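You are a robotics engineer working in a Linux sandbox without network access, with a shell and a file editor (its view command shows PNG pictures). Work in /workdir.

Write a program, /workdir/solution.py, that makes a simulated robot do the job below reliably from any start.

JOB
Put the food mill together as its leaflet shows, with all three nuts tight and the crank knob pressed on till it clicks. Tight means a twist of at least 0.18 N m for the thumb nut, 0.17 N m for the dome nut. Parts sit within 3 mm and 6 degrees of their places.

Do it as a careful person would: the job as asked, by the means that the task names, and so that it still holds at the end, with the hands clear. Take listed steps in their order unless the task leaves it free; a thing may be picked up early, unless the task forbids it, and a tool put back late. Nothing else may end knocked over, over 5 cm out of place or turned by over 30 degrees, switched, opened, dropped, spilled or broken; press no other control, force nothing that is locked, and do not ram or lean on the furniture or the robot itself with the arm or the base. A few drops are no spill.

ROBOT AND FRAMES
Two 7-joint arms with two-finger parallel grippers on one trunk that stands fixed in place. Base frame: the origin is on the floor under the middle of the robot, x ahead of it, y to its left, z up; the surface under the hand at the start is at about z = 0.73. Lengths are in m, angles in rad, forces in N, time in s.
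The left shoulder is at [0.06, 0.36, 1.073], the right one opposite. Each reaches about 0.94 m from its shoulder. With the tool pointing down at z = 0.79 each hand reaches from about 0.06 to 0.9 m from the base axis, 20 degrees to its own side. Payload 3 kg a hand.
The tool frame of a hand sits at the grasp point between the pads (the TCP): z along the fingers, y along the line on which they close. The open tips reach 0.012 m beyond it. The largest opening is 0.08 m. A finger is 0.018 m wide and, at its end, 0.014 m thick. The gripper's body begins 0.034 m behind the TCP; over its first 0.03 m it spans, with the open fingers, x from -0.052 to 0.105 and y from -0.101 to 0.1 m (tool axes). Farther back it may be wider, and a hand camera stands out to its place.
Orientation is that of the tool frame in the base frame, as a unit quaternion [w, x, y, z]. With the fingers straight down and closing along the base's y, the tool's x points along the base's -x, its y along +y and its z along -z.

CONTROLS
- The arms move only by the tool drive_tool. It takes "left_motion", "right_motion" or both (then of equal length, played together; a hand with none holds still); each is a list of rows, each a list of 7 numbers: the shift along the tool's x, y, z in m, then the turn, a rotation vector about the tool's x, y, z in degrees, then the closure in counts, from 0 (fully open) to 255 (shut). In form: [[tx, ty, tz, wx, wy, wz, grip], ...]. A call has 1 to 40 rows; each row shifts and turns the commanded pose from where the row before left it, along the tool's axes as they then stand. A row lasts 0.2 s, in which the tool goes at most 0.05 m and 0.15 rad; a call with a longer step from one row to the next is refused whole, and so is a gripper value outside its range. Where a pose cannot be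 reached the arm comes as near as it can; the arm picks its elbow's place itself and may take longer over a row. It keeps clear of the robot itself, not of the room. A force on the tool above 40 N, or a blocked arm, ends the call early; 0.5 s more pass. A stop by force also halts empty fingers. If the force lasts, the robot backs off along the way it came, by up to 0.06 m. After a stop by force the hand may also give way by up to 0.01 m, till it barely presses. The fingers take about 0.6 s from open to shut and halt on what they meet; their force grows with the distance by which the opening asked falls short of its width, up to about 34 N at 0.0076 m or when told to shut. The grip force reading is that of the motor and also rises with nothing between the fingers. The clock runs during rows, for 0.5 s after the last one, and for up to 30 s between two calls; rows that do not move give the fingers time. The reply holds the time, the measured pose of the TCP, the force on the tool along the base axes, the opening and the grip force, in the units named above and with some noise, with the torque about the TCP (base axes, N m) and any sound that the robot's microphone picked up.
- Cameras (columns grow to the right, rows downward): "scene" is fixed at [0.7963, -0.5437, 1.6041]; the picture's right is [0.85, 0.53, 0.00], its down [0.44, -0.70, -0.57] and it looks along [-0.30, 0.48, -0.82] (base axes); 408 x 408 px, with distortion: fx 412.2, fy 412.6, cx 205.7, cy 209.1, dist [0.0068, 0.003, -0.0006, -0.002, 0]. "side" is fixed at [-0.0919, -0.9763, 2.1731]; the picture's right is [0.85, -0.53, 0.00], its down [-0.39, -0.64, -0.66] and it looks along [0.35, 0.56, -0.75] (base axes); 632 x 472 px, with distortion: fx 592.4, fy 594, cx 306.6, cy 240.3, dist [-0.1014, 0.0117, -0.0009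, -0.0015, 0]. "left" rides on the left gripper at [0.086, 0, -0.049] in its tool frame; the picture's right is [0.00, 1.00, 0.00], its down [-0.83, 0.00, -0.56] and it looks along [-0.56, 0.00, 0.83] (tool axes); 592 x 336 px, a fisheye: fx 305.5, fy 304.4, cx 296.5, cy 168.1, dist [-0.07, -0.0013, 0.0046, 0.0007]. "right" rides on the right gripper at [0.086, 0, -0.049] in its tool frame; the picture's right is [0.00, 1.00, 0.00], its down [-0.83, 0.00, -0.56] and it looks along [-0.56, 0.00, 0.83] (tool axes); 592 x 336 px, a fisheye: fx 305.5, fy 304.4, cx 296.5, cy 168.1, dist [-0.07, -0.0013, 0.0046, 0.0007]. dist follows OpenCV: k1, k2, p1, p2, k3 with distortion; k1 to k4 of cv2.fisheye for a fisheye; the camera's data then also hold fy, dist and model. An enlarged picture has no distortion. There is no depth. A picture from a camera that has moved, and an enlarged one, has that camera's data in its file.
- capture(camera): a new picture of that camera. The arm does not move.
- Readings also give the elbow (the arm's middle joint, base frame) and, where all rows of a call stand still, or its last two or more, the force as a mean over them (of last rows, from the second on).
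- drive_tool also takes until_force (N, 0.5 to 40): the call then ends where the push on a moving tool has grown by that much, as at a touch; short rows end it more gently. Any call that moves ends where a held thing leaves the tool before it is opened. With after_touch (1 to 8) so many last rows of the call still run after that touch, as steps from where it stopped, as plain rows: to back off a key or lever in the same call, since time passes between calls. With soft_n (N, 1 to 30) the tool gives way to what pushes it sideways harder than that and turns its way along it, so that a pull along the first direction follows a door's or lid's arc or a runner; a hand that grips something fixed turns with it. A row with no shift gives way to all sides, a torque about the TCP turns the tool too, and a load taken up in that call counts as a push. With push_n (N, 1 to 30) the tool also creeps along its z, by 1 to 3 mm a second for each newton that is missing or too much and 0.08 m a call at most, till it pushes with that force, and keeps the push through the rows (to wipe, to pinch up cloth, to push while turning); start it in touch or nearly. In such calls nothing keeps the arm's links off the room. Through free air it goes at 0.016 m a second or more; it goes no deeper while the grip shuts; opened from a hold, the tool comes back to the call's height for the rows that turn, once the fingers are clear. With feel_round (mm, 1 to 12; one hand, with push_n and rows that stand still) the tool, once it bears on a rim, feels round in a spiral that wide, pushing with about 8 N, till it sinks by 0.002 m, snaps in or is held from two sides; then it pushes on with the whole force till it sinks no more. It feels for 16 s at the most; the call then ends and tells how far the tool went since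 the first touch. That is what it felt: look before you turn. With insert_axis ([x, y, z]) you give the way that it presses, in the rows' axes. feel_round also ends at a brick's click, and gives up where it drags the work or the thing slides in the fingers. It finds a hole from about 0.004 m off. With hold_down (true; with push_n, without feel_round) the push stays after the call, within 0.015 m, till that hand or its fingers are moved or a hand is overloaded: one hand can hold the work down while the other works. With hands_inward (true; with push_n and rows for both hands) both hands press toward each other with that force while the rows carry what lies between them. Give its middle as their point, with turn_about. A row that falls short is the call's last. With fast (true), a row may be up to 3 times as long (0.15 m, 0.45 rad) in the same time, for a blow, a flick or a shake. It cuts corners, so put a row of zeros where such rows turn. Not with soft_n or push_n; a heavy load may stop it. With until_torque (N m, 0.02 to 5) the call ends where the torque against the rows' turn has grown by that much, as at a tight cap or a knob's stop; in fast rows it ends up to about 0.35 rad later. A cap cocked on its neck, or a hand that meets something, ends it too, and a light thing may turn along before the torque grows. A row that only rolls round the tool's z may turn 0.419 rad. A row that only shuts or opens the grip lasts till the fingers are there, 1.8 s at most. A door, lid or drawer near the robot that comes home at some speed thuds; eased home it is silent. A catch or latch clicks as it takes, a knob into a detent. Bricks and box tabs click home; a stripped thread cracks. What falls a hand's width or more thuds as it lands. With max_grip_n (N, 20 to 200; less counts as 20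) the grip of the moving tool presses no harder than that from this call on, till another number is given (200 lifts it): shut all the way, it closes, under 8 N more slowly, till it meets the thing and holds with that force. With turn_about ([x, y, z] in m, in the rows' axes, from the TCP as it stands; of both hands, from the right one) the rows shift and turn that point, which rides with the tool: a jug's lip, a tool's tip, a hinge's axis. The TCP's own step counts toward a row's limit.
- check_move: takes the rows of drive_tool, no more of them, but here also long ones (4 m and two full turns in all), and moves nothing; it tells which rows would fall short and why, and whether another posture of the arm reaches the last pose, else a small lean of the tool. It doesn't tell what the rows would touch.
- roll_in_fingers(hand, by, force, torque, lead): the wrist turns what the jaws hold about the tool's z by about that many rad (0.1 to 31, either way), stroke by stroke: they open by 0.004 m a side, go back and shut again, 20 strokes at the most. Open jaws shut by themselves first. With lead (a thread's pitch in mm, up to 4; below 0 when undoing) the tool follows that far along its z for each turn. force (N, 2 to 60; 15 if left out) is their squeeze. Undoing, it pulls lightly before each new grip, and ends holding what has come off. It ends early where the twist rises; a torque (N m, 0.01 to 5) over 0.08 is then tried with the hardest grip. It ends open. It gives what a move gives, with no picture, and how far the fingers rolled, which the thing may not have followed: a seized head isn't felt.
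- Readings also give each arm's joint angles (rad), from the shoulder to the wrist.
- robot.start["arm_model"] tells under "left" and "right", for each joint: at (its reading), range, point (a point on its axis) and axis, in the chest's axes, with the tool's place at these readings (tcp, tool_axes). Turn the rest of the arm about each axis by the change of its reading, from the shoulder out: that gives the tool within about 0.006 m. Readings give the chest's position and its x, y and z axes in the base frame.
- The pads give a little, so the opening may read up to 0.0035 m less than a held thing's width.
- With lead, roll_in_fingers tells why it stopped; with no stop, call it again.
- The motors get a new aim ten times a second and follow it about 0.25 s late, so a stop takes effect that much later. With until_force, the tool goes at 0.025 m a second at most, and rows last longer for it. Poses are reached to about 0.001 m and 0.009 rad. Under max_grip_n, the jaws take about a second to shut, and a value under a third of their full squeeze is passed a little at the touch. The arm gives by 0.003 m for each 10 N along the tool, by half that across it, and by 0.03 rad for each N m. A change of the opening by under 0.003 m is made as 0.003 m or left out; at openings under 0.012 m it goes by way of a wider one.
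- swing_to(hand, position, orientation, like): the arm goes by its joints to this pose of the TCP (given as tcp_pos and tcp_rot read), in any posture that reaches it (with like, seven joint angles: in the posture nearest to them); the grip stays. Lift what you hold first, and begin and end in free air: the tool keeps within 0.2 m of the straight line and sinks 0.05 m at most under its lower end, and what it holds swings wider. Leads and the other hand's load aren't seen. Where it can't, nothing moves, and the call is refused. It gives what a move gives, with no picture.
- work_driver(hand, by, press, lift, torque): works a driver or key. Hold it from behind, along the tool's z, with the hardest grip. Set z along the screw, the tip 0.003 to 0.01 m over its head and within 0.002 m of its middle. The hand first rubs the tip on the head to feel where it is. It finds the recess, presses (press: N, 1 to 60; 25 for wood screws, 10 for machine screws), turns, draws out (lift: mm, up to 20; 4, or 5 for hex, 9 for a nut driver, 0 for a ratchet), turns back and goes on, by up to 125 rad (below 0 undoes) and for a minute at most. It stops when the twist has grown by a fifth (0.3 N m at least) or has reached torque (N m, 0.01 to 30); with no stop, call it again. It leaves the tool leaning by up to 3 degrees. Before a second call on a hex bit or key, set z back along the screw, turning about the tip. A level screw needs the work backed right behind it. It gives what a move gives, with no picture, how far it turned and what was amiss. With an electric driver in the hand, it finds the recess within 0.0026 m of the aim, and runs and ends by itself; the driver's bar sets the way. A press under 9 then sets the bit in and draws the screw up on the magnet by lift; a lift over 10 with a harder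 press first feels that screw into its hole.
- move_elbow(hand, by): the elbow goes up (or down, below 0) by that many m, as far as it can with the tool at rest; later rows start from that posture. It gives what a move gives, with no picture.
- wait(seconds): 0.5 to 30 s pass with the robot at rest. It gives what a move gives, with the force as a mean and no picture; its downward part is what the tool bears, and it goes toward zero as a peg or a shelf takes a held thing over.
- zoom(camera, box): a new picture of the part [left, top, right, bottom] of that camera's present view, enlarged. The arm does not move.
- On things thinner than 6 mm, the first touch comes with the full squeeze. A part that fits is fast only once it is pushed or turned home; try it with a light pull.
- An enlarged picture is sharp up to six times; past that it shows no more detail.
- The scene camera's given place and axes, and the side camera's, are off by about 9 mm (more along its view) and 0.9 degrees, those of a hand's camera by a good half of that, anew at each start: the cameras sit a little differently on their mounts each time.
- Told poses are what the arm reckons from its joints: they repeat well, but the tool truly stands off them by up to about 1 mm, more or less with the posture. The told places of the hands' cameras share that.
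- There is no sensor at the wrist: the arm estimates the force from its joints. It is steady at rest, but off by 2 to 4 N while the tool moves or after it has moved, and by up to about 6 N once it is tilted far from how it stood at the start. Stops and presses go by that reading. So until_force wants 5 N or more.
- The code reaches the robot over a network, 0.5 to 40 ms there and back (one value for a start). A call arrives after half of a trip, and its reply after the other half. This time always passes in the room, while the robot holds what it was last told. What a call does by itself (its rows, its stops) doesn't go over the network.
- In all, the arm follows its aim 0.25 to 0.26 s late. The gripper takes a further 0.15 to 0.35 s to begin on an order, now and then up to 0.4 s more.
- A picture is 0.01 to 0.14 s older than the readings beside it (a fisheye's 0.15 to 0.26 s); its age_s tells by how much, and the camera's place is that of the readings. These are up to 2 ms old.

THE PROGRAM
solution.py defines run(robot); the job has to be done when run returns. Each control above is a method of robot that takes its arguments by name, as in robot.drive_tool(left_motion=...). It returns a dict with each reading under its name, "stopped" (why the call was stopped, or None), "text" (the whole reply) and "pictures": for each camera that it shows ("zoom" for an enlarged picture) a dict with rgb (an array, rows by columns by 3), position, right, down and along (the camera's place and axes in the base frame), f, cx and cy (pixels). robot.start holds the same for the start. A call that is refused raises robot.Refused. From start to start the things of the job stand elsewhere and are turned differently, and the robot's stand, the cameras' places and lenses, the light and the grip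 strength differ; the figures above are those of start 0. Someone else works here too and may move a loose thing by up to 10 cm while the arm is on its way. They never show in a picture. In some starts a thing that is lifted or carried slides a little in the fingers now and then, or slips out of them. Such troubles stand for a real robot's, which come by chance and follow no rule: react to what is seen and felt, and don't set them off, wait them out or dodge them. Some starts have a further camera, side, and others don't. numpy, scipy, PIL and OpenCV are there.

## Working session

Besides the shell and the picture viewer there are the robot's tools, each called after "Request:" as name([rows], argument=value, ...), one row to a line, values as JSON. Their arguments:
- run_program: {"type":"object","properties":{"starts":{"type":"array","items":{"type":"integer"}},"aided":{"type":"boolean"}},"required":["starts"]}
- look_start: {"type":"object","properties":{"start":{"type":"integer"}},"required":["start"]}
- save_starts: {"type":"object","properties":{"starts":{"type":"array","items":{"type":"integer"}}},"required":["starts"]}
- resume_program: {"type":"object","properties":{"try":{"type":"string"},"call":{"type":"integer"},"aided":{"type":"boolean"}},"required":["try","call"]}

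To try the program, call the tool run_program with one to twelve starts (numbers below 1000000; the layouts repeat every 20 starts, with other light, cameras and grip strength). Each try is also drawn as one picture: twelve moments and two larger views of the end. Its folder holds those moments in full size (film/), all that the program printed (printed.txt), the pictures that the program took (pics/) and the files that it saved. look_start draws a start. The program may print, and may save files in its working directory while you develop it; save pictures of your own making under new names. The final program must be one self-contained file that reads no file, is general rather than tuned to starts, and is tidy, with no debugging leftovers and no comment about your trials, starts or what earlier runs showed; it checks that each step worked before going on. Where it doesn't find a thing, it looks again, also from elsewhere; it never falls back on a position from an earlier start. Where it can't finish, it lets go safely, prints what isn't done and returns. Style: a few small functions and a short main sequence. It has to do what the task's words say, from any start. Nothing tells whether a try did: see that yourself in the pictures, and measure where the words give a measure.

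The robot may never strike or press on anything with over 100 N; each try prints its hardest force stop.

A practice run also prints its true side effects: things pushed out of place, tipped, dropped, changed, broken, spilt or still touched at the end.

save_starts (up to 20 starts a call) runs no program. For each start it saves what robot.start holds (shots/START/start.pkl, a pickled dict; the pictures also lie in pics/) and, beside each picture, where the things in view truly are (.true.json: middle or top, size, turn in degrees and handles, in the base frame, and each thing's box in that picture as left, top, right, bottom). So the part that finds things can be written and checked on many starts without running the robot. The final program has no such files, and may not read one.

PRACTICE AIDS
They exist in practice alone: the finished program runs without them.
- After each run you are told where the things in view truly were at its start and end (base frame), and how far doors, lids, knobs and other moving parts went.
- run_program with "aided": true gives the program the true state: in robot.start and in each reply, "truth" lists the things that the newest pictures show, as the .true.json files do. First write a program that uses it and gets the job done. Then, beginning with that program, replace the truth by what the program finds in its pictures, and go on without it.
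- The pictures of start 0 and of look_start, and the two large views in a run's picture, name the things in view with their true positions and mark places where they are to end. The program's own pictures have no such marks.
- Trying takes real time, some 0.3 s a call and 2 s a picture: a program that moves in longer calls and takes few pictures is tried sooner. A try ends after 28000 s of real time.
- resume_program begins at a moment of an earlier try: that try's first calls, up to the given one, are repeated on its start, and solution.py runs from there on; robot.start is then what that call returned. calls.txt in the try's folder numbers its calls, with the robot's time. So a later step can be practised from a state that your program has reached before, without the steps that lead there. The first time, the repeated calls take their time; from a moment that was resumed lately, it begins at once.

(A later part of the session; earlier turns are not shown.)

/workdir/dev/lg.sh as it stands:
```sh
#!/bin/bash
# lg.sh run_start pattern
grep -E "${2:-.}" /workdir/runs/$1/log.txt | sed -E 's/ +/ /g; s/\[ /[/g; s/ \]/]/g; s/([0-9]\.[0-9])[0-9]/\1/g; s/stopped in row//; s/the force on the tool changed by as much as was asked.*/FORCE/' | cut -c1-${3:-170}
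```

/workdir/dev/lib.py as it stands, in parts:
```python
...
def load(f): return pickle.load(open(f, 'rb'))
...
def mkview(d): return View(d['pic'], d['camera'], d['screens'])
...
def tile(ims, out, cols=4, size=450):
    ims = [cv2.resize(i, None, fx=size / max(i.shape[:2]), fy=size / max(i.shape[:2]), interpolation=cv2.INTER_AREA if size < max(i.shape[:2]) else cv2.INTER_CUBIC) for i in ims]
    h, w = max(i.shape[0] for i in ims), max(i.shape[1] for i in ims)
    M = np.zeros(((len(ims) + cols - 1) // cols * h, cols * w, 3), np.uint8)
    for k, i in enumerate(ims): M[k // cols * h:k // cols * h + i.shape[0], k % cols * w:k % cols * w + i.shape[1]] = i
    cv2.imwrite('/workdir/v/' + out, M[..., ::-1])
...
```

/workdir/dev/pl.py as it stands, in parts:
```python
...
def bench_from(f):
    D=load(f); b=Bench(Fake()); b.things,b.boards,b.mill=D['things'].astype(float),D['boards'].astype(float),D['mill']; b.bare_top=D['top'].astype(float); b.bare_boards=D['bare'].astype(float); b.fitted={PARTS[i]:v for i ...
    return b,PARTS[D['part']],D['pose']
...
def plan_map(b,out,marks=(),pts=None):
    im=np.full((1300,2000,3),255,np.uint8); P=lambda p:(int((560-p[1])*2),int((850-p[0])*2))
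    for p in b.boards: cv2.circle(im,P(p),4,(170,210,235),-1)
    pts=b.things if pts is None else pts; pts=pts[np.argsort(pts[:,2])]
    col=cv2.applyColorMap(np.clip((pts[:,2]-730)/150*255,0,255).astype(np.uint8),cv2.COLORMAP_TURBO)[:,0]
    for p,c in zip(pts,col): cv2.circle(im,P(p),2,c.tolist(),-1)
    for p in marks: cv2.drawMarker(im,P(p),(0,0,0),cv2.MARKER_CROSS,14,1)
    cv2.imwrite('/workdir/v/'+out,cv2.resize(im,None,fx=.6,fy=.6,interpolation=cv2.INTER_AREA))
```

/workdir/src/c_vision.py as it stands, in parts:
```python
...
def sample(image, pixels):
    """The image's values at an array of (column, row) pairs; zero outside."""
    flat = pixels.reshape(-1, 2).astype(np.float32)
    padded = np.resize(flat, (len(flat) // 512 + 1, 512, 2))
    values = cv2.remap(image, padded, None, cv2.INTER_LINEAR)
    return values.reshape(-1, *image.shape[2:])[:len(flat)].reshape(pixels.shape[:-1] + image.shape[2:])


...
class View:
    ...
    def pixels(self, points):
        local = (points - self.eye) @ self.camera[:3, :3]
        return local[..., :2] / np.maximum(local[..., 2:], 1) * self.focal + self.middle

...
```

```bash
cd /workdir && for s in 20 21 24 26 30 33 35 37; do echo "== $s"; dev/lg.sh 021_start$s "plan fit|plan lay|down |felt| off |TROUBLE|rolled .*twist|last |pressed|HEARD" 110 | grep -vE "plan (fit|lay)" | awk '{printf "%s | ", $0} END {print ""}' | sed -E 's#/\[[^]]*\]##g; s/TROUBLE the/T:/g' | cut -c1-2300; done
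```

```text
== 20
[237] down [0.7 -0.2 -0.3] | [237] off [0.6 -0.3 -0.2] [0.6 -0.3 -0.2] | [293] down [0.3 0.4 0.4] | [293] off [0.1 0.5 0.5] [0.1 0.5 0.5] | [380] down [-0.3 -0.6 0.8] | [381] off [-0.6 -0.6 1.3] [-0.8 0.2 1.3] | [445] down [1.4 -0.6 5.4] | [446] off [0.1 1.8 5.1] [1.5 -1.0 5.1] | [640] rolled 37.3 [0.3 0.5 -0.2] the twist at the wrist rose to the torque asked for | [657] last 0.1 the twist at the wrist rose to the torque asked for | [716] HEARD thud | [716] T: thumb nut has slipped out of the fingers | [938] down [-0.0 0.6 8.6] | [946] felt [-5.0 -0.0 5.6] | [947] off [-4.7 -0.0 5.6] [-4.7 -0.0 5.6] | [972] down [0.6 0.0 4.7] | [973] off [0.5 0.0 4.8] [0.5 0.0 4.8] | [1173] rolled 37.3 [-1.3 -2.8 -0.6] the twist at the wrist rose to the torque asked for | [1190] last 0.1 the twist at the wrist rose to the torque asked for | [1267] HEARD thud | [1267] T: crank arm has slipped out of the fingers | [1392] T: fingers met something on the way to the crank arm | [1486] T: fingers met something on the way to the crank arm | [1528] T: fingers met something on the way to the crank arm | [1577] T: fingers met something on the way to the crank arm | [1621] T: fingers met something on the way to the crank arm | [1717] T: fingers met something on the way to the crank arm | 
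== 21
[242] down [0.0 0.2 -1.6] | [242] off [-0.1 0.1 -1.5] [-0.1 0.1 -1.5] | [297] down [-0.6 -0.2 -0.9] | [298] off [-0.5 -0.2 -0.6] [-0.5 -0.2 -0.6] | [436] down [0.0 -0.6 -0.5] | [436] off [-1.3 -0.5 0.1] [1.2 -0.9 0.1] | [544] down [0.5 0.0 4.5] | [545] off [-0.1 0.4 4.7] [0.4 0.1 4.7] | [743] rolled 38.6 [1.1 0.3 0.4] the twist at the wrist rose to the torque asked for | [756] last 0.9 None | [822] down [-0.0 0.5 4.2] | [823] off [0.3 0. 4.6] [-0. 0.3 4.6] | [1015] rolled 37.6 [-0.3 -0.1 -1.0] the twist at the wrist rose to the torque asked for | [1027] last 0.9 None | [1116] down [0.4 0.1 0.1] | [1117] off [0.7 0.1 -0.3] [0.7 0.2 -0.2] | [1189] down [1.4 -0. 5.9] | [1190] off [0.7 -1.1 6.5] [1.1 -0.6 6.5] | [1712] rolled 45.5 [-0.2 -1.6 -0.4] the twist at the wrist rose to the torque asked for | [1722] last 0.9 None | [1822] down [1.1 0.4 -0.0] | [1822] off [1.0 0.3 0.0] [1.0 0.3 0.0] | [1824] pressed 12 [607.8 -142.8 915.8] False | [1825] pressed 15 [607.9 -143.2 915.5] False | [1826] pressed 18 [608.3 -143. 915.1] False | [1828] HEARD snap | [1828] pressed 21 [609.1 -142.7 914.1] True | 
== 24
[220] down [1.1 0.0 -1.3] | [220] off [0.9 0.2 -1.4] [0.9 0.2 -1.4] | [275] down [0.5 -0.4 -0.6] | [276] off [0.4 -0.5 -0.5] [0.4 -0.5 -0.5] | [342] T: bearing bush has been moved | [482] down [-0.3 0.4 0.5] | [483] off [-0.5 -0.0 1.0] [0.5 -0.2 1.0] | [609] down [0.3 0.4 8.4] | [626] felt [3.2 -4.2 5.6] | [626] off [0.4 5.7 5.2] [2.5 -5.2 5.2] | [742] down [0.5 -0.2 16.2] | [759] felt [-9.7 1.0 6.9] | [760] off [7.2 -6.0 9.1] [-9.3 1.6 9.1] | [870] T: right hand did not get where it was sent | [979] HEARD thud | [987] T: fingers met something on the way to the thumb nut | [1058] down [0.8 0.8 4.2] | [1059] off [0.4 1.3 3.7] [1.0 0.9 3.7] | [1244] rolled 38.2 [-0.1 1.0 -0.0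] the twist at the wrist rose to the torque asked for | [1257] last 0.9 None | [1307] T: fingers met something on the way to the thumb nut | [1334] T: fingers met something on the way to the thumb nut | [1362] T: fingers met something on the way to the thumb nut | [1388] T: fingers met something on the way to the thumb nut | [1430] down [-0.1 -0.0 7.6] | [1447] felt [-3.9 4.9 2.7] | [1448] off [-1.0 6. 3.4] [-3.9 4.6 3.4] | [1472] down [-0.2 0.9 4.5] | [1473] off [1.2 1.2 3.6] [0.4 1.7 3.6] | [1656] rolled 37.3 [-0.4 -1.1 0.1] the twist at the wrist rose to the torque asked for | [1668] last 0.9 None | [1766] down [0.1 -0.3 -0.2] | [1767] off [0.4 -0.2 -0.4] [0.4 -0.3 -0.3] | [1844] down [0.1 0.5 5.7] | [1844] off [-0.3 0.4 5.9] [-0.0 0.5 5.9] | [2300] rolled 44.5 [-2.7 0.2 -0.5] the twist at the wrist rose to the torque asked for | [2309] last 0.9 None | [2404] down [-1.2 0.5 -1.3] | [2404] off [0.8 -0.6 -1.1] [-0.8 0.6 -1.1] | [2406] pressed 12 [810.8 -198.4 915.7] False | [2407] pressed 15 [811.5 -198.2 914.9] False | [2409] pressed 18 [811.7 -198.2 914.6] False | [2410] HEARD snap | [2410] pressed 21 [812.6 -198.4 913.5] True | 
== 26
[252] down [0.7 -1.1 -1.4] | [252] off [0.5 -1.1 -1.4] [0.5 -1.1 -1.4] | [309] down [0.1 0.0 -1.1] | [310] off [0.0 0.1 -0.7] [0.0 0.1 -0.7] | [398] down [0.3 -0.2 0.1] | [398] off [-1.3 0.2 0.5] [1.3 -0.2 0.5] | [445] T: thumb nut has been moved | [573] down [0.0 -0.6 4.5] | [574] off [0.5 0.0 4.6] [0.0 -0.5 4.6] | [762] rolled 38.2 [-0.7 0.5 -0.3] the twist at the wrist rose to the torque asked for | [782] last 0.9 None | [906] down [0.1 -0.0 4.9] | [907] off [0.0 -0.1 4.9] [0.0 -0.1 4.9] | [1098] rolled 37.7 [0.0 -3.1 -1.3] the twist at the wrist rose to the torque asked for | [1119] last 0.9 None | [1341] T: crank arm is nowhere to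 be seen | [1484] T: crank arm is nowhere to be seen | [1637] T: crank arm is nowhere to be seen | [1784] T: crank arm is nowhere to be seen | [1938] T: crank arm is nowhere to be seen | [2079] T: crank arm is nowhere to be seen | [2228] T: crank arm is nowhere to be seen | 
== 30
[230] down [-0.1 0.0 -1.6] | [231] off [-0.0 0.0 -1.4] [0.0 -0.0 -1.4] | [276] HEARD thud | [276] T: cross bar has slipped out of the fingers | [312] down [-0.5 -0.4 -0.3] | [313] off [-0.7 -0.3 -0.5] [-0.7 -0.3 -0.5] | [404] down [0.2 -0.4 0.1] | [405] off [-0.4 0.3 0.5] [0.5 0.1 0.5] | [468] down [0.5 -0.3 7.8] | [486] felt [9.7 4.4 3.8] | [486] off [5.9 8.5 4.2] [9.4 4.3 4.2] | [554] HEARD thud | [554] T: thumb nut has slipped out of the fingers | [749] down [0.1 -0.6 8.0] | [766] felt [2.3 -4.9 4.3] | [766] off [5.0 2.3 4.5] [2.3 -5.0 4.5] | [883] down [1.7 0.4 17.6] | [900] felt [0.7 -7.8 13.0] | [901] off [7.8 1.0 13.1] [1.0 -7.8 13.1] | [917] HEARD thud, thud | [917] T: thumb nut has slipped out of the fingers | [1045] HEARD thud | [1045] T: thumb nut has slipped out of the fingers | [1205] down [0.9 -0.8 14.8] | [1222] felt [3.0 -6.8 14.5] | [1223] off [7.0 -1.4 14.4] [2.2 -6.8 14.4] | [1339] down [-0.0 -0.3 14.2] | [1356] felt [2.8 -4.9 13.6] | [1356] off [4.8 -0.5 13.8] [1.9 -4.4 13.8] | [1518] HEARD thud | [1518] T: thumb nut has slipped out of the fingers | [1648] T: thumb nut is nowhere to be seen | [2025] T: hopper is nowhere to be seen | [2275] T: hopper is nowhere to be seen | 
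== 33
[234] down [0.4 0.1 -1.0] | [235] off [-0.3 -0.2 -0.9] [0.3 0.2 -0.9] | [291] down [0.7 0.1 -0.8] | [292] off [-0.8 0.0 -0.5] [0.8 -0.0 -0.5] | [379] down [-0.7 0.1 0.2] | [380] off [0.4 -0.4 0.7] [-0.2 -0.5 0.7] | [451] down [0.4 0.2 8.1] | [466] felt [-9.5 7.1 3.9] | [466] off [2.4 11.8 4.5] [-8.9 8.0 4.5] | [470] T: right hand did not get where it was sent | [474] T: thumb nut has slipped out of the fingers | [478] HEARD thud, thud | [589] T: fingers met something on the way to the thumb nut | [619] T: fingers met something on the way to the thumb nut | [860] T: hopper is nowhere to be seen | [1109] T: hopper is nowhere to be seen | [1356] T: hopper is nowhere to be seen | 
== 35
[238] down [-0.1 0.3 -1.3] | [238] off [-0.2 0.2 -1.1] [-0.2 0.2 -1.1] | [293] down [-0.0 -0.2 -0.5] | [294] off [-0.2 -0.2 -0.3] [-0.2 -0.2 -0.3] | [380] down [-0.2 0.2 0.4] | [381] off [-0.5 0.0 0.9] [0.2 -0.5 0.9] | [430] T: fingers met something on the way to the thumb nut | [472] down [-0.1 0.0 8.1] | [489] felt [1.0 6.3 3.8] | [490] off [-1.8 6.2 4.5] [1.5 6.3 4.5] | [604] down [0.0 -0.3 8.5] | [621] felt [7.4 -1.8 4.3] | [622] off [7.3 1.9 4.8] [7.3 -2.0 4.8] | [740] down [0.8 -0.6 4.5] | [740] off [1.0 -0.1 4.7] [0.8 -0.6 4.7] | [926] rolled 37.8 [0.0 0.5 -0.4] the twist at the wrist rose to the torque asked for | [943] last 0.1 the twist at the wrist rose to the torque asked for | [1001] T: fingers met something on the way to the thumb nut | [1043] T: fingers met something on the way to the thumb nut | [1256] T: thumb nut is nowhere to be seen | [1386] T: left hand did not get where it was sent | [1556] T: thumb nut is nowhere to be seen | [1605] T: left hand did not get where it was sent | [1769] T: thumb nut is nowhere to be seen | 
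== 37
[245] down [-0.7 -0.4 -1.4] | [246] off [0.5 0.3 -1.2] [-0.5 -0.3 -1.2] | [301] down [0.4 -0.2 -0.9] | [302] off [-0.4 0.4 -0.7] [0.4 -0.4 -0.7] | [392] down [-0.3 1.0 -0.3] | [393] off [0.7 -0.8 0.2] [-1.0 0.3 0.2] | [457] down [0.3 0.4 9.0] | [467] felt [-7.0 -9.3 4.7] | [467] off [10.6 4.6 4.8] [-6.9 -9.3 4.8] | [581] down [0.0 -0.3 4.6] | [582] off [-0.1 0.2 4.5] [0.2 -0.1 4.5] | [772] rolled 38.0 [0.1 -0.2 -0.9] the twist at the wrist rose to the torque asked for | [794] last 0.9 None | [981] T: thumb nut is nowhere to be seen | [1143] T: thumb nut is nowhere to be seen | [1308] T: thumb nut is nowhere to be seen | [1466] T: thumb nut is nowhere to be seen | [1634] T: thumb nut is nowhere to be seen | [1800] T: thumb nut is nowhere to be seen | [1970] T: thumb nut is nowhere to be seen | 
```

```bash
cd /workdir && echo == 37; dev/lg.sh 021_start37 "." 200 | awk -F'[][]' '$2>=795 && $2<=1000'; echo == 26; dev/lg.sh 021_start26 "." 200 | awk -F'[][]' '$2>=1125 && $2<=1345'; echo == 24; dev/lg.sh 021_start24 "." 170 | awk -F'[][]' '$2>=1265 && $2<=1425' | grep -v planned
```

```text
== 37
[803] mill [388.4 -272.7 729.9]/[0. 0. -172.6] 0.8 #53
[803] measure thumb nut [401.1 -371.6 865.7]/[0.5 -1.9 -172.6] 0.8 [0.2 -0.2 -0.6] [0.2 -0.2 -0.6]/[1.3 0.2 -0.] #54
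[803] sightings thumb nut [(0.8, 455, 211, 734), (0.6, 358, -34, 753), (0.5, 370, -16, 756), (0.4, 690, -352, 766)]
[832] inspect thumb nut [457.0 214.3 730.9]/[5.6 0.1 -178.8] 0.4 tilt 3.5 #55
[846] inspect thumb nut [358.5 -32.8 749.]/[8.5 20.9 -43.7] 0.4 tilt 22.0 #56
[904] dump ring 57
[904] sightings thumb nut [(0.8, 455, 212, 734), (0.6, 367, -15, 756), (0.5, 359, -34, 752), (0.4, 688, -353, 762)]
[936] inspect thumb nut [459.2 216.5 727.3]/[12.1 0.7 -173.] 0.4 tilt 8.0 #58
[949] inspect thumb nut [358.2 -32.7 750.4]/[4.5 2.9 -114.4] 0.4 tilt 4.5 #59
[960] inspect thumb nut [359.1 -32.1 753.9]/[45.2 38.8 -91.] 0.4 tilt 52.8 #60
[972] inspect thumb nut [704.9 -341.2 776.4]/[120.9 0.9 -132.5] 0.5 tilt 84.7 #61
[981] inspect thumb nut [411.5 -201.8 712.7]/[-16.4 9.5 118.6] 0.0 tilt 15.7 #62
[981] TROUBLE the thumb nut is nowhere to be seen
[998] inspect thumb nut [457.4 214.8 730.3]/[-6.2 0.2 176.3] 0.4 tilt 4.0 #63
== 26
[1129] mill [538.2 -140.9 729.8]/[0. 0. -0.2] 0.8 #63
[1129] measure thumb nut [537.3 -240.9 865.7]/[-2.1 -0.2 -0.2] 0.7 [-0.4 0.0 -0.6] [-0.4 0.0 -0.6]/[-2.1 -0.2 0.] #64
[1139] mill [538.2 -140.8 729.9]/[0. 0. -0.2] 0.8 #65
[1139] measure paddle rotor [538.1 -140.5 832.2]/[0.1 -0.1 89.3] 0.8 [0.2 -0.2 0.3] [0.2 -0.2 0.3]/[-0. -0.1 -0.5] #66
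[1139] sightings crank arm [(0.8, 427, 313, 739), (0.3, 643, 220, 766), (0.2, 638, 51, 735)]
[1178] inspect crank arm [427.0 313.0 740.0]/[-0.3 -0.6 177.6] 0.9 tilt 0.4 #67
[1178] spot 3.1 [534.7 60. 766.4]/[-46.6 173.9 0.]
[1178] plan lay right 41.3 1.3 0 8 (27.6 [0.3 -0.2 0.]) (30.0 [0. 0. 0.]) 0
[1178] planned 68 8.2
[1194] pregrasp crank arm [426.9 312.8 739.5]/[-0.6 -0.4 177.6] 0.9 [-0.0 -0.2 -0.4] [-0.4 -0.3 0.1] #69
[1200] at grasp [-0.2 -0.3 -0.9]/[-0.1 0.1 -0.]
[1203] in hand crank arm [426.4 313. 767.5]/[1.7 -0.2 178.4] 0.8 [-0.3 -0.3 0.4]/[-0.4 1.1 -0.3] 7.1 #70
[1212] stopped right [534.1 60. 775.6]/[-46. 173.9 -0.4]  12 (right hand): FORCE
[1212] laid [568.7 59.8 757.2]/[1.3 0.7 180.] [-0.6 -0. 9.2]
[1223] inspect crank arm [565.5 50.4 742.2]/[18.7 -0.3 -9.] 0.2 tilt 18.6 #71
[1282] dump ring 72
[1282] sightings crank arm [(0.4, 380, 306, 738), (0.3, 445, 308, 742), (0.3, 640, 50, 744)]
[1322] inspect crank arm [381.1 304.2 742.3]/[26.1 0.6 -2.] 0.4 tilt 26.0 #73
[1331] inspect crank arm [427.0 304.5 741.4]/[24.3 0.9 -1.9] 0.4 tilt 24.3 #74
[1341] inspect crank arm [635.8 50.9 737.9]/[-4.2 -4.9 88.1] 0.4 tilt 5.8 #75
[1341] TROUBLE the crank arm is nowhere to be seen
== 24
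[1266] mill [736.7 -193.2 729.7]/[-0. -0. -5.4] 0.8 #82
[1266] measure thumb nut [746.3 -94.3 865.8]/[-2.5 -0. -5.4] 0.7 [0.3 -0.6 -0.3] [0.3 -0.6 -0.3]/[-2.5 -0.1 0.] #83
[1266] sightings thumb nut [(0.9, 444, 183, 735), (0.4, 559, 5, 772), (0.4, 769, -250, 755), (0.4, 804, -196, 742)]
[1291] inspect thumb nut [437.6 181.9 736.4]/[-2.1 1.7 101.3] 0.8 tilt 2.3 #84
[1291] plan fit right 1.3 1.1 0 (71.3 [-2.3 -0.4 0.]) (24.6 [-0. -0. 0.]) 0
[1302] pregrasp thumb nut [437.5 181.9 736.2]/[-2.2 1.3 112.9] 0.8 [-0.0 -0.0 -0.1] [-0.2 -0.4 0.3] #86
[1307] stopped right [437.6 183.4 751.6]/[104.6 -145.7 3.4]  11 (right hand): FORCE
[1307] at grasp [-0.8 0.1 -6.4]/[0.3 -0.3 -0.]
[1307] TROUBLE the fingers met something on the way to the thumb nut
[1319] inspect thumb nut [437.4 181.8 736.6]/[-2.3 1.7 106.2] 0.8 tilt 2.4 #87
[1319] plan fit right 1.5 1.3 0 (91.1 [-2.3 -0.6 0.]) (9.6 [-0. -0. 0.]) 0
[1329] pregrasp thumb nut [437.5 181.8 736.6]/[-1.5 1.5 110.3] 0.7 [0.0 0. -0.0] [0.0 -0.1 0.0] #89
[1334] stopped right [437.4 182.7 752.]/[127.6 -124.9 3.]  10 (right hand): FORCE
[1334] at grasp [-0.2 -0.0 -6.3]/[-0.3 -0. -0.1]
[1334] TROUBLE the fingers met something on the way to the thumb nut
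[1346] inspect thumb nut [437.5 182.0 736.2]/[-1.9 1.7 95.9] 0.8 tilt 2.3 #90
[1346] plan fit right 1.7 1.5 0 (50.9 [-2.2 -0.2 0.]) (9.6 [-0. -0. 0.]) 0
[1357] pregrasp thumb nut [437.5 182.0 736.2]/[-1.3 1.7 106.4] 0.7 [-0.0 0.0 -0.0] [-0.5 -0.6 0.9] #92
[1362] stopped right [437.2 183.3 751.1]/[77.3 -161.9 3.9]  12 (right hand): FORCE
[1362] at grasp [-0.3 0.6 -5.9]/[0.4 -0. -0.2]
[1362] TROUBLE the fingers met something on the way to the thumb nut
[1373] inspect thumb nut [437.6 181.9 736.4]/[-1.3 1.1 100.1] 0.7 tilt 1.4 #93
[1373] plan fit right 1.8 1.7 0 (115.1 [-1.4 -0.2 0.]) (9.6 [-0. -0. 0.]) 0
[1383] pregrasp thumb nut [437.6 181.9 736.5]/[-1.9 0.6 101.9] 0.8 [0.0 -0.0 0.0] [-0.1 0. -0.0] #95
[1388] stopped right [437.7 182.8 752.]/[151.1 -95.9 1.8]  12 (right hand): FORCE
[1388] at grasp [-0.3 -0.2 -6.5]/[0.1 0.1 -0.]
[1388] TROUBLE the fingers met something on the way to the thumb nut
[1401] inspect thumb nut [437.6 181.8 736.9]/[-1.3 1.2 97.1] 0.7 tilt 1.5 #96
[1401] plan fit right 2.9 2.7 0 (142.0 [-1.5 -0.1 0.]) (9.6 [-0. -0. 0.]) 0
[1409] pregrasp thumb nut [437.6 181.8 736.7]/[-2.1 1.3 122.3] 0.8 [0.0 -0.0 -0.1] [0.2 -0.0 0.2] #98
[1414] at grasp [-0.4 -0.5 0.2]/[0. -0. -0.4]
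[1418] in hand thumb nut [436.3 182.8 765.3]/[0.5 0.4 97.1] 0.8 [-1.7 -0.2 1.5]/[0.8 -1.5 0.] 25.0 #99
[1425] in hand thumb nut [727.6 -292.7 894.6]/[0.3 -0. -35.3] 0.8 [-0.2 0.0 0.3]/[-0. -0.2 -0.] 25.0 #100
[1425] hover [736.9 -192.5 728.0]/[-0. 0. -5.3] 0.7 [0.0 0.7 -1.6]/[-0. 0. 0.1] #101
```

```bash
cd /workdir && cat > dev/sh.py <<'EOF'
import sys, cv2, numpy as np
# sh.py out width run:num ...
W=int(sys.argv[2]); ims=[]
for a in sys.argv[3:]:
    r,n=a.split(':'); im=cv2.imread(f'/workdir/runs/{r}/n{int(n):03d}.jpg'); h=W
    im=cv2.resize(im,None,fx=h/im.shape[0],fy=h/im.shape[0],interpolation=cv2.INTER_AREA); cv2.putText(im,a[4:],(4,16),0,.5,(0,255,255),1); ims.append(im)
rows=[[]]
for im in ims:
    if sum(i.shape[1] for i in rows[-1])+im.shape[1]>1400 and rows[-1]: rows.append([])
    rows[-1].append(im)
rows=[np.hstack(r) for r in rows]; w=max(r.shape[1] for r in rows)
cv2.imwrite('/workdir/v/'+sys.argv[1],np.vstack([np.pad(r,((0,0),(0,w-r.shape[1]),(0,0))) for r in rows]))
EOF
python dev/sh.py a.png 340 021_start37:55 021_start24:84 021_start24:86 021_start24:89 021_start26:70 021_start26:69 021_start26:71 021_start33:49 021_start33:52
```

```text
(no output)
```

View /workdir/v/a.png

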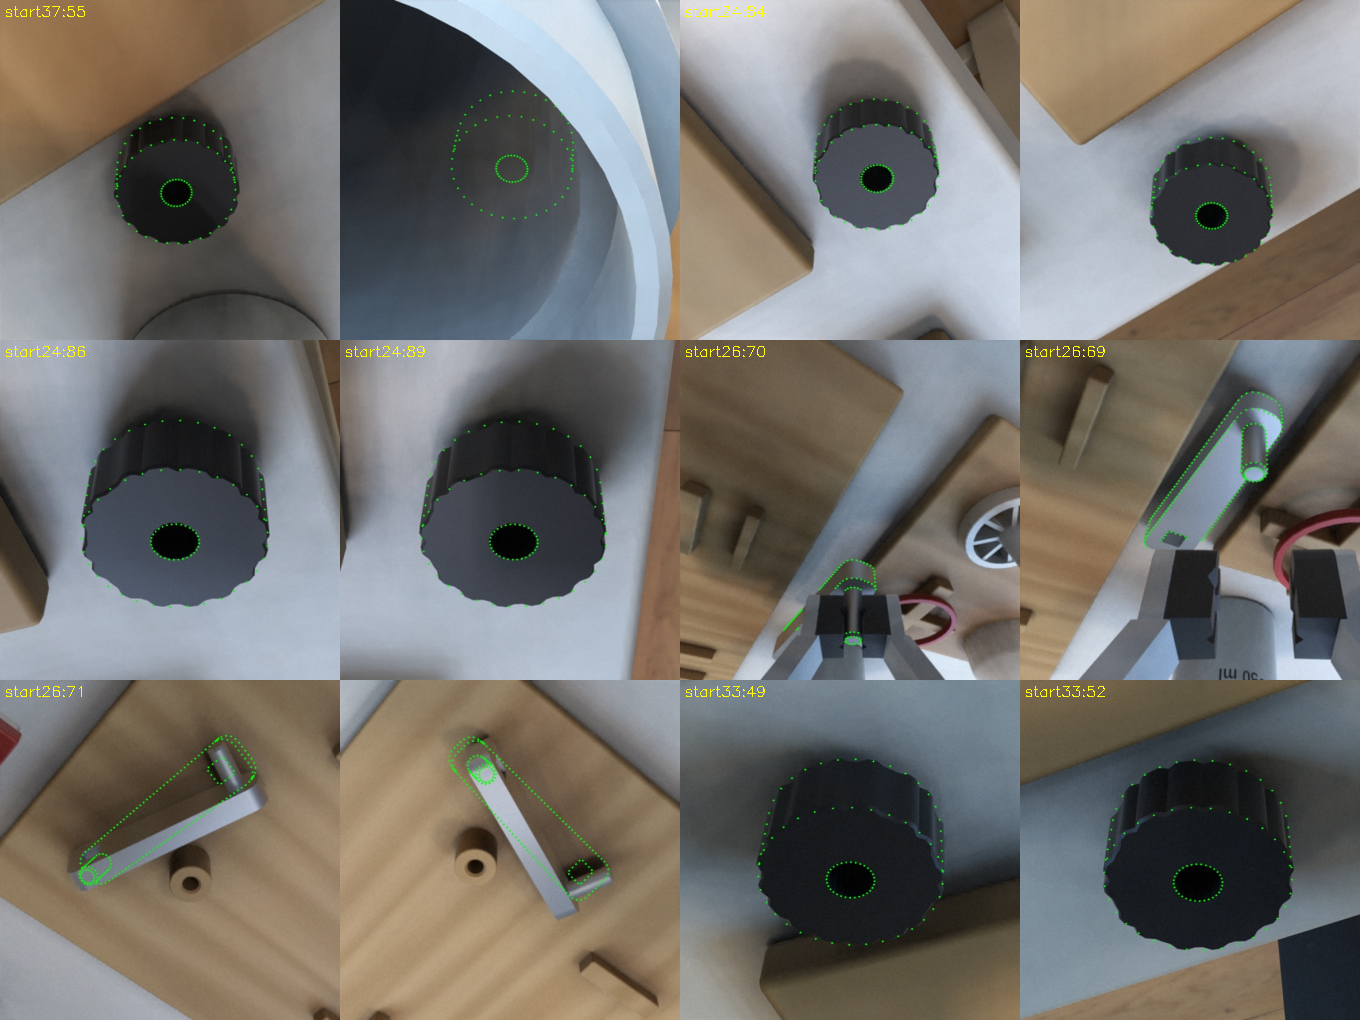

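```bash
cd /workdir && echo == 20; dev/lg.sh 021_start20 "." 175 | awk -F'[][]' '($2>=695 && $2<=900) || ($2>=1245 && $2<=1490)' | grep -vE "planned|dump"; echo == 35; dev/lg.sh 021_start35 "." 175 | awk -F'[][]' '($2>=415 && $2<=435) || ($2>=965 && $2<=1390)' | grep -vE "planned|dump"
```

```text
== 20
[704] pregrasp thumb nut [406.5 186.1 739.6]/[-34.1 -1.4 166.6] 0.7 [0.1 -0.1 0.5] [-0.0 0.4 0.0] #49
[709] at grasp [0.2 0.2 0.6]/[0. -0.1 0.1]
[713] in hand thumb nut [407.4 186.2 769.4]/[-35.9 0.1 174.3] 0.9 [-0.4 0.3 0.3]/[-0.4 1.1 0.] 24.7 #50
[716] HEARD thud
[716] stopped right [460.8 40.8 955.]/[2.5 162.2 -0.3]  11 (right hand): the held thing left the tool; the commanded pose is now th
[716] TROUBLE the thumb nut has slipped out of the fingers
[726] inspect thumb nut [423.5 184.8 728.5]/[0.3 71.3 -0.4] 0.4 tilt 71.3 #51
[784] sightings thumb nut [(0.8, 453, 136, 741), (0.6, 525, 9, 751), (0.5, 528, -12, 748), (0.4, 803, -314, 767)]
[812] inspect thumb nut [454.2 136.9 747.1]/[167.2 64.6 -3.] 0.8 tilt 177.9 #53
[812] spot 2.1 [480.0 -31.0 759.3]/[97.5 -97.5 45.5]
[812] plan lay right 187.7 16.0 150 25.5 (27.4 [12.3 -25.1 0.]) (90.0 [-50. 0. 0.]) 0
[826] pregrasp thumb nut [454.3 136.7 747.7]/[124.1 128.5 -2.7] 0.9 [0.1 -0.2 0.5] [-1.2 0.0 0.5] #55
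[831] at grasp [-0.9 0.5 -1.2]/[-0.1 0.1 0.2]
[835] in hand thumb nut [453.8 136.8 776.6]/[167.7 64.8 -0.4] 0.9 [0.2 0.4 -0.2]/[-0.3 -1.7 0.2] 24.7 #56
[846] stopped right [479.7 -30.7 760.]/[97.7 -97.4 45.8]  15 (right hand): FORCE
[846] laid [479.7 -41.2 754.3]/[68.8 89.9 -73.] [-0.3 0.3 0.6]
[860] inspect thumb nut [480.5 -38.9 751.3]/[69.3 69. -69.5] 0.8 tilt 89.7 #57
[860] spot 4.8 [477.2 -35.3 754.8]/[125. -72.1 58.3]
[860] plan lay right 54.3 6.0 60 25.5 (89.8 [29.7 -0.1 0.]) (120.0 [-43.3 -25. 0.]) 0
[871] pregrasp thumb nut [480.5 -39.2 752.1]/[70.5 68.5 -68.2] 0.7 [-0.0 -0.2 0.8] [-0.0 0.6 0.0] #59
[877] at grasp [0.3 0. 0.7]/[-0. -0.3 -0.2]
[880] in hand thumb nut [480.6 -40.7 782.0]/[69.8 69. -69.8] 0.8 [0.8 0.0 -0.6]/[0.2 -0.3 0.4] 25.1 #60
[890] stopped right [477.4 -35.4 755.8]/[124.5 -72.1 58.7]  15 (right hand): FORCE
[890] laid [479.8 -39.5 750.7]/[5.6 8.3 -60.1] [0.1 -0.1 1.]
[1245] inspect crank arm [511.1 121.6 757.6]/[0.3 -0.1 -90.] 0.9 tilt 0.2 #78
[1245] plan fit right 13.5 9.7 0 (90.0 [0.1 -0.2 0.]) (173.9 [-0.2 -0.1 0.]) 0
[1255] pregrasp crank arm [510.9 121.7 757.6]/[0.3 -0.1 -90.] 0.9 [-0.2 0.0 0.0] [-0.1 -0.0 0.9] #80
[1261] at grasp [-0.0 0.8 0.5]/[0.2 0. 0.]
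[1264] in hand crank arm [509.7 121.9 788.1]/[0.2 -0.2 -89.7] 0.9 [-0.4 0.9 -0.4]/[0.6 0.1 -0.3] 20.1 #81
[1267] HEARD thud
[1267] stopped right [536.1 57.8 955.5]/[-146. 105. 0.4]  8 (right hand): the held thing left the tool; the commanded pose is now the
[1267] TROUBLE the crank arm has slipped out of the fingers
[1276] mill [624.7 -263.0 730.0]/[-0. -0. -6.] 0.8 #82
[1276] measure paddle rotor [624.4 -263.8 831.8]/[-0.4 0. 83.9] 0.8 [-0.6 0.6 -0.2] [-0.6 0.6 -0.2]/[-0.2 0.2 -0.2] #83
[1289] inspect crank arm [496.7 126.4 740.0]/[3.1 23.4 94.8] 0.2 tilt 21.0 #84
[1346] sightings crank arm [(0.8, 539, 82, 750), (0.5, 790, -13, 742), (0.3, 756, 0, 744)]
[1378] inspect crank arm [539.9 82.4 753.3]/[-23.1 28.4 -94.4] 0.8 tilt 32.5 #86
[1378] plan fit right 39.8 35.9 0 (82.5 [3.3 16.1 0.]) (173.9 [15.6 -1.9 0.]) 0
[1387] pregrasp crank arm [539.6 82.4 753.7]/[-23.2 28.4 -94.4] 0.8 [-0.2 0.0 0.4] [-0.0 0.1 0.2] #88
[1392] stopped right [545. 108.5 769.]/[111.4 -126.9 -19.5]  11 (right hand): FORCE
[1392] at grasp [0.2 0.4 -6.8]/[0. 0.1 -0.]
[1392] TROUBLE the fingers met something on the way to the crank arm
[1404] mill [624.5 -263.0 730.]/[-0. -0. -6.] 0.8 #89
[1404] measure paddle rotor [624.2 -263.8 831.7]/[-0.3 0. 84.] 0.7 [-0.6 0.7 -0.2] [-0.6 0.7 -0.2]/[-0.2 0.2 -0.1] #90
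[1420] inspect crank arm [540.0 82.4 753.3]/[-23.1 28.4 -94.5] 0.8 tilt 32.4 #91
[1420] spot 2.6 [620.5 45.0 766.3]/[-78.2 135.5 18.1]
[1420] plan lay right 46.8 2.5 -30 8 (-7.7 [1.5 2.2 0.]) (60.0 [22.5 -13. 0.]) 0
[1434] pregrasp crank arm [539.8 82.7 752.6]/[-23. 28.4 -94.5] 0.8 [-0.1 0.3 -0.6] [-1.2 0.3 1.5] #93
[1439] at grasp [-1.1 0.2 -0.3]/[-0. 0.3 -0.]
[1443] in hand crank arm [537.9 83.2 783.6]/[-22.6 27.5 -95.2] 0.9 [1.7 0.1 -1.2]/[0.3 -1. 0.5] 6.8 #94
[1453] laid [591.4 62.8 750.1]/[-2.4 0.5 -30.8] [0.6 -0.0 -0.0]
[1466] inspect crank arm [591.3 62.5 749.8]/[0.4 -0.2 -30.7] 0.8 tilt 0.4 #95
[1466] plan fit right 8.9 8.3 0 (-30.7 [0.3 -0.2 0.]) (-6.0 [-0.2 -0.1 0.]) 0
[1480] pregrasp crank arm [591.4 62.9 749.2]/[0.3 -0.3 -30.8] 0.9 [0.0 0.4 -0.6] [-0.7 0.6 1.0] #97
[1486] stopped right [568.4 76.5 761.]/[-47.8 -173.4 -0.2]  13 (right hand): FORCE
[1486] at grasp [-0.3 -0.0 -4.8]/[0.3 0.2 0.1]
[1486] TROUBLE the fingers met something on the way to the crank arm
== 35
[415] inspect thumb nut [511.7 164.0 746.4]/[-1.4 0.8 120.9] 0.7 tilt 1.3 #38
[415] plan fit right 12.3 12.0 0 (105.8 [-1.1 -0.7 0.]) (48.5 [0. 0. 0.]) 0
[425] pregrasp thumb nut [511.6 163.9 746.5]/[-0.7 0.5 106.4] 0.8 [-0.1 -0.0 0.0] [-0.1 -0.0 -0.1] #40
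[430] stopped right [511.7 165. 760.2]/[143.3 -108.1 2.]  13 (right hand): FORCE
[430] at grasp [-0.6 -0.3 -4.7]/[0. -0. -0.]
[430] TROUBLE the fingers met something on the way to the thumb nut
[978] inspect thumb nut [457.3 272.9 741.6]/[-107.8 110.4 30.8] 0.8 tilt 148.1 #66
[986] spot 9.6 [498.0 16.6 757.8]/[-125. -72.1 -58.3]
[986] plan lay left 178.9 15.9 144 25.5 (-91.3 [-4.1 0.1 0.]) (-120.0 [43.3 -25. 0.]) 0
[996] pregrasp thumb nut [457.1 272.6 742.2]/[-108.2 110.5 31.6] 0.9 [-0.1 -0.3 0.6] [-0.3 0.2 0.3] #68
[1001] stopped left [456.7 273.7 753.]/[126.6 123.6 -5.]  13 (left hand): FORCE
[1001] at grasp [-0.5 -0.5 -4.5]/[0.1 -0.2 0.]
[1001] TROUBLE the fingers met something on the way to the thumb nut
[1021] inspect thumb nut [457.2 272.9 741.9]/[-107.9 110.5 30.6] 0.8 tilt 148.3 #69
[1029] spot 9.6 [496.5 14.1 759.2]/[-125. -72.1 -58.3]
[1029] plan lay left 183.1 23.3 126 25.5 (-91.3 [-22.3 0.5 0.]) (-120.0 [43.3 -25. 0.]) 0
[1038] pregrasp thumb nut [457.0 272.8 742.2]/[-112.2 105.5 30.] 0.9 [-0.1 -0.1 0.3] [-0.1 0.1 0.3] #71
[1043] stopped left [457.6 277.8 754.8]/[116.6 113.5 -23.2]  12 (left hand): FORCE
[1043] at grasp [-0.2 0.3 -4.1]/[0.1 -0.2 0.2]
[1043] TROUBLE the fingers met something on the way to the thumb nut
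[1064] inspect thumb nut [457.3 272.5 742.1]/[-108.1 110.1 30.9] 0.8 tilt 148.0 #72
[1072] spot 9.6 [497.3 15.9 758.4]/[-125. -72.1 -58.3]
[1072] plan lay left 186.0 23.0 144 25.5 (-116.1 [0.1 17.0 0.]) (-120.0 [43.3 -25. 0.]) 0
[1082] pregrasp thumb nut [457.2 272.4 742.3]/[-118.9 96.2 26.8] 0.9 [-0.0 -0.1 0.2] [-0.1 -0.1 -0.1] #74
[1088] at grasp [0.6 -0.2 -1.8]/[-0.3 -0.2 0.1]
[1092] in hand thumb nut [456.3 272.0 770.4]/[-108.1 110. 32.3] 0.9 [0.0 -0.3 -0.4]/[0.3 0.1 -0.2] 24.9 #75
[1101] stopped left [497.3 16.1 760.4]/[-124.9 -72.1 -58.1]  14 (left hand): FORCE
[1101] laid [500.3 21.0 753.7]/[-67.1 66.7 23.7] [-0.0 0.1 1.9]
[1123] inspect thumb nut [492.6 8.2 740.9]/[20.5 49.2 -42.] 0.3 tilt 51.9 #76
[1182] sightings thumb nut [(0.7, 498, 20, 751), (0.6, 544, 62, 753), (0.6, 519, 70, 749), (0.4, 506, -443, 738)]
[1211] inspect thumb nut [504.8 25.4 741.7]/[-76.5 22. 130.] 0.4 tilt 60.9 #78
[1222] inspect thumb nut [539.8 61.6 756.1]/[15.5 49.5 -32.4] 0.4 tilt 51.0 #79
[1232] inspect thumb nut [520.3 50.1 739.1]/[-42.6 64.8 56.8] 0.4 tilt 73.7 #80
[1245] inspect thumb nut [509.0 -442.3 750.6]/[54.6 72.2 -59.2] 0.3 tilt 85.3 #81
[1256] inspect thumb nut [723.2 -141.5 717.4]/[-143.6 11.2 99.3] 0.0 tilt 110.6 #82
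[1256] TROUBLE the thumb nut is nowhere to be seen
[1270] inspect thumb nut [506.2 26.5 733.3]/[-27.5 18.2 110.3] 0.4 tilt 27.9 #83
[1328] sightings thumb nut [(0.7, 498, 20, 751), (0.6, 544, 61, 753), (0.6, 519, 70, 749), (0.4, 505, -444, 738)]
[1353] inspect thumb nut [498.1 20.0 752.]/[-46.5 80.3 47.] 0.9 tilt 89.3 #85
[1360] spot 6.8 [472.7 -24.1 755.3]/[-147.5 -39.5 -68.8]
[1360] plan lay left 68.9 15.6 60 25.5 (-119.8 [-25.4 14.6 0.]) (-150.0 [25. -43.3 0.]) 0
[1371] pregrasp thumb nut [498.0 20.1 751.9]/[-59.4 68.9 30.9] 0.7 [-0.0 0.0 -0.0] [-0.8 -0.5 -0.0] #87
[1377] at grasp [0.7 0.5 0.1]/[-0.2 -0.2 -0.4]
[1381] in hand thumb nut [497.7 19.3 781.4]/[-46.4 79.6 47.5] 0.8 [-0.4 0.5 0.5]/[-0.2 0.7 -0.3] 24.9 #88
[1386] travel left [473.4 -21.1 929.8]/[-148.4 -40.4 -67.8] [472.7 -24.1 780.3]/[-147.5 -39.5 -68.8]
[1386] TROUBLE the left hand did not get where it was sent
```

```bash
cd /workdir/dev && cat > t12.py <<'EOF'
from pl import *
ims=[]
for run,n,ring in (('021_start24',85,None),('021_start33',48,None),('021_start26',68,None)):
    b,part,pose=bench_from(f'/workdir/runs/{run}/plan{n:03d}.pkl')
    f=[g for g in sorted(glob.glob(f'/workdir/runs/{run}/ring*.pkl')) if int(g[-7:-4])<n][-1]
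    V=[mkview(v) for v in load(f)['views']]
    X,Y=np.meshgrid(np.arange(800,280,-.8),np.arange(450,-170,-.8),indexing='ij'); P=np.dstack([X,Y,X*0+740])
    S=np.array([np.where(sample(v.clear,v.pixels(P))[...,None]>.5,sample(v.rgb,v.pixels(P)),np.nan) for v in V]); im=np.nan_to_num(np.nanmedian(S,0)).astype(np.uint8).copy()
    px=lambda p:(int((450-p[1])/.8),int((800-p[0])/.8))
    for p in b.boards: cv2.circle(im,px(p),0,(0,0,255),-1)
    for p in b.things: cv2.circle(im,px(p),0,(0,255,0),-1)
    cv2.drawMarker(im,px(pose[:3,3]),(255,0,0),cv2.MARKER_CROSS,14,1); ims.append(im)
tile(ims,'a.png',2,775)
EOF
OMP_NUM_THREADS=1 python t12.py 2>&1 | grep -v -i warn
```

```text
(no output)
```

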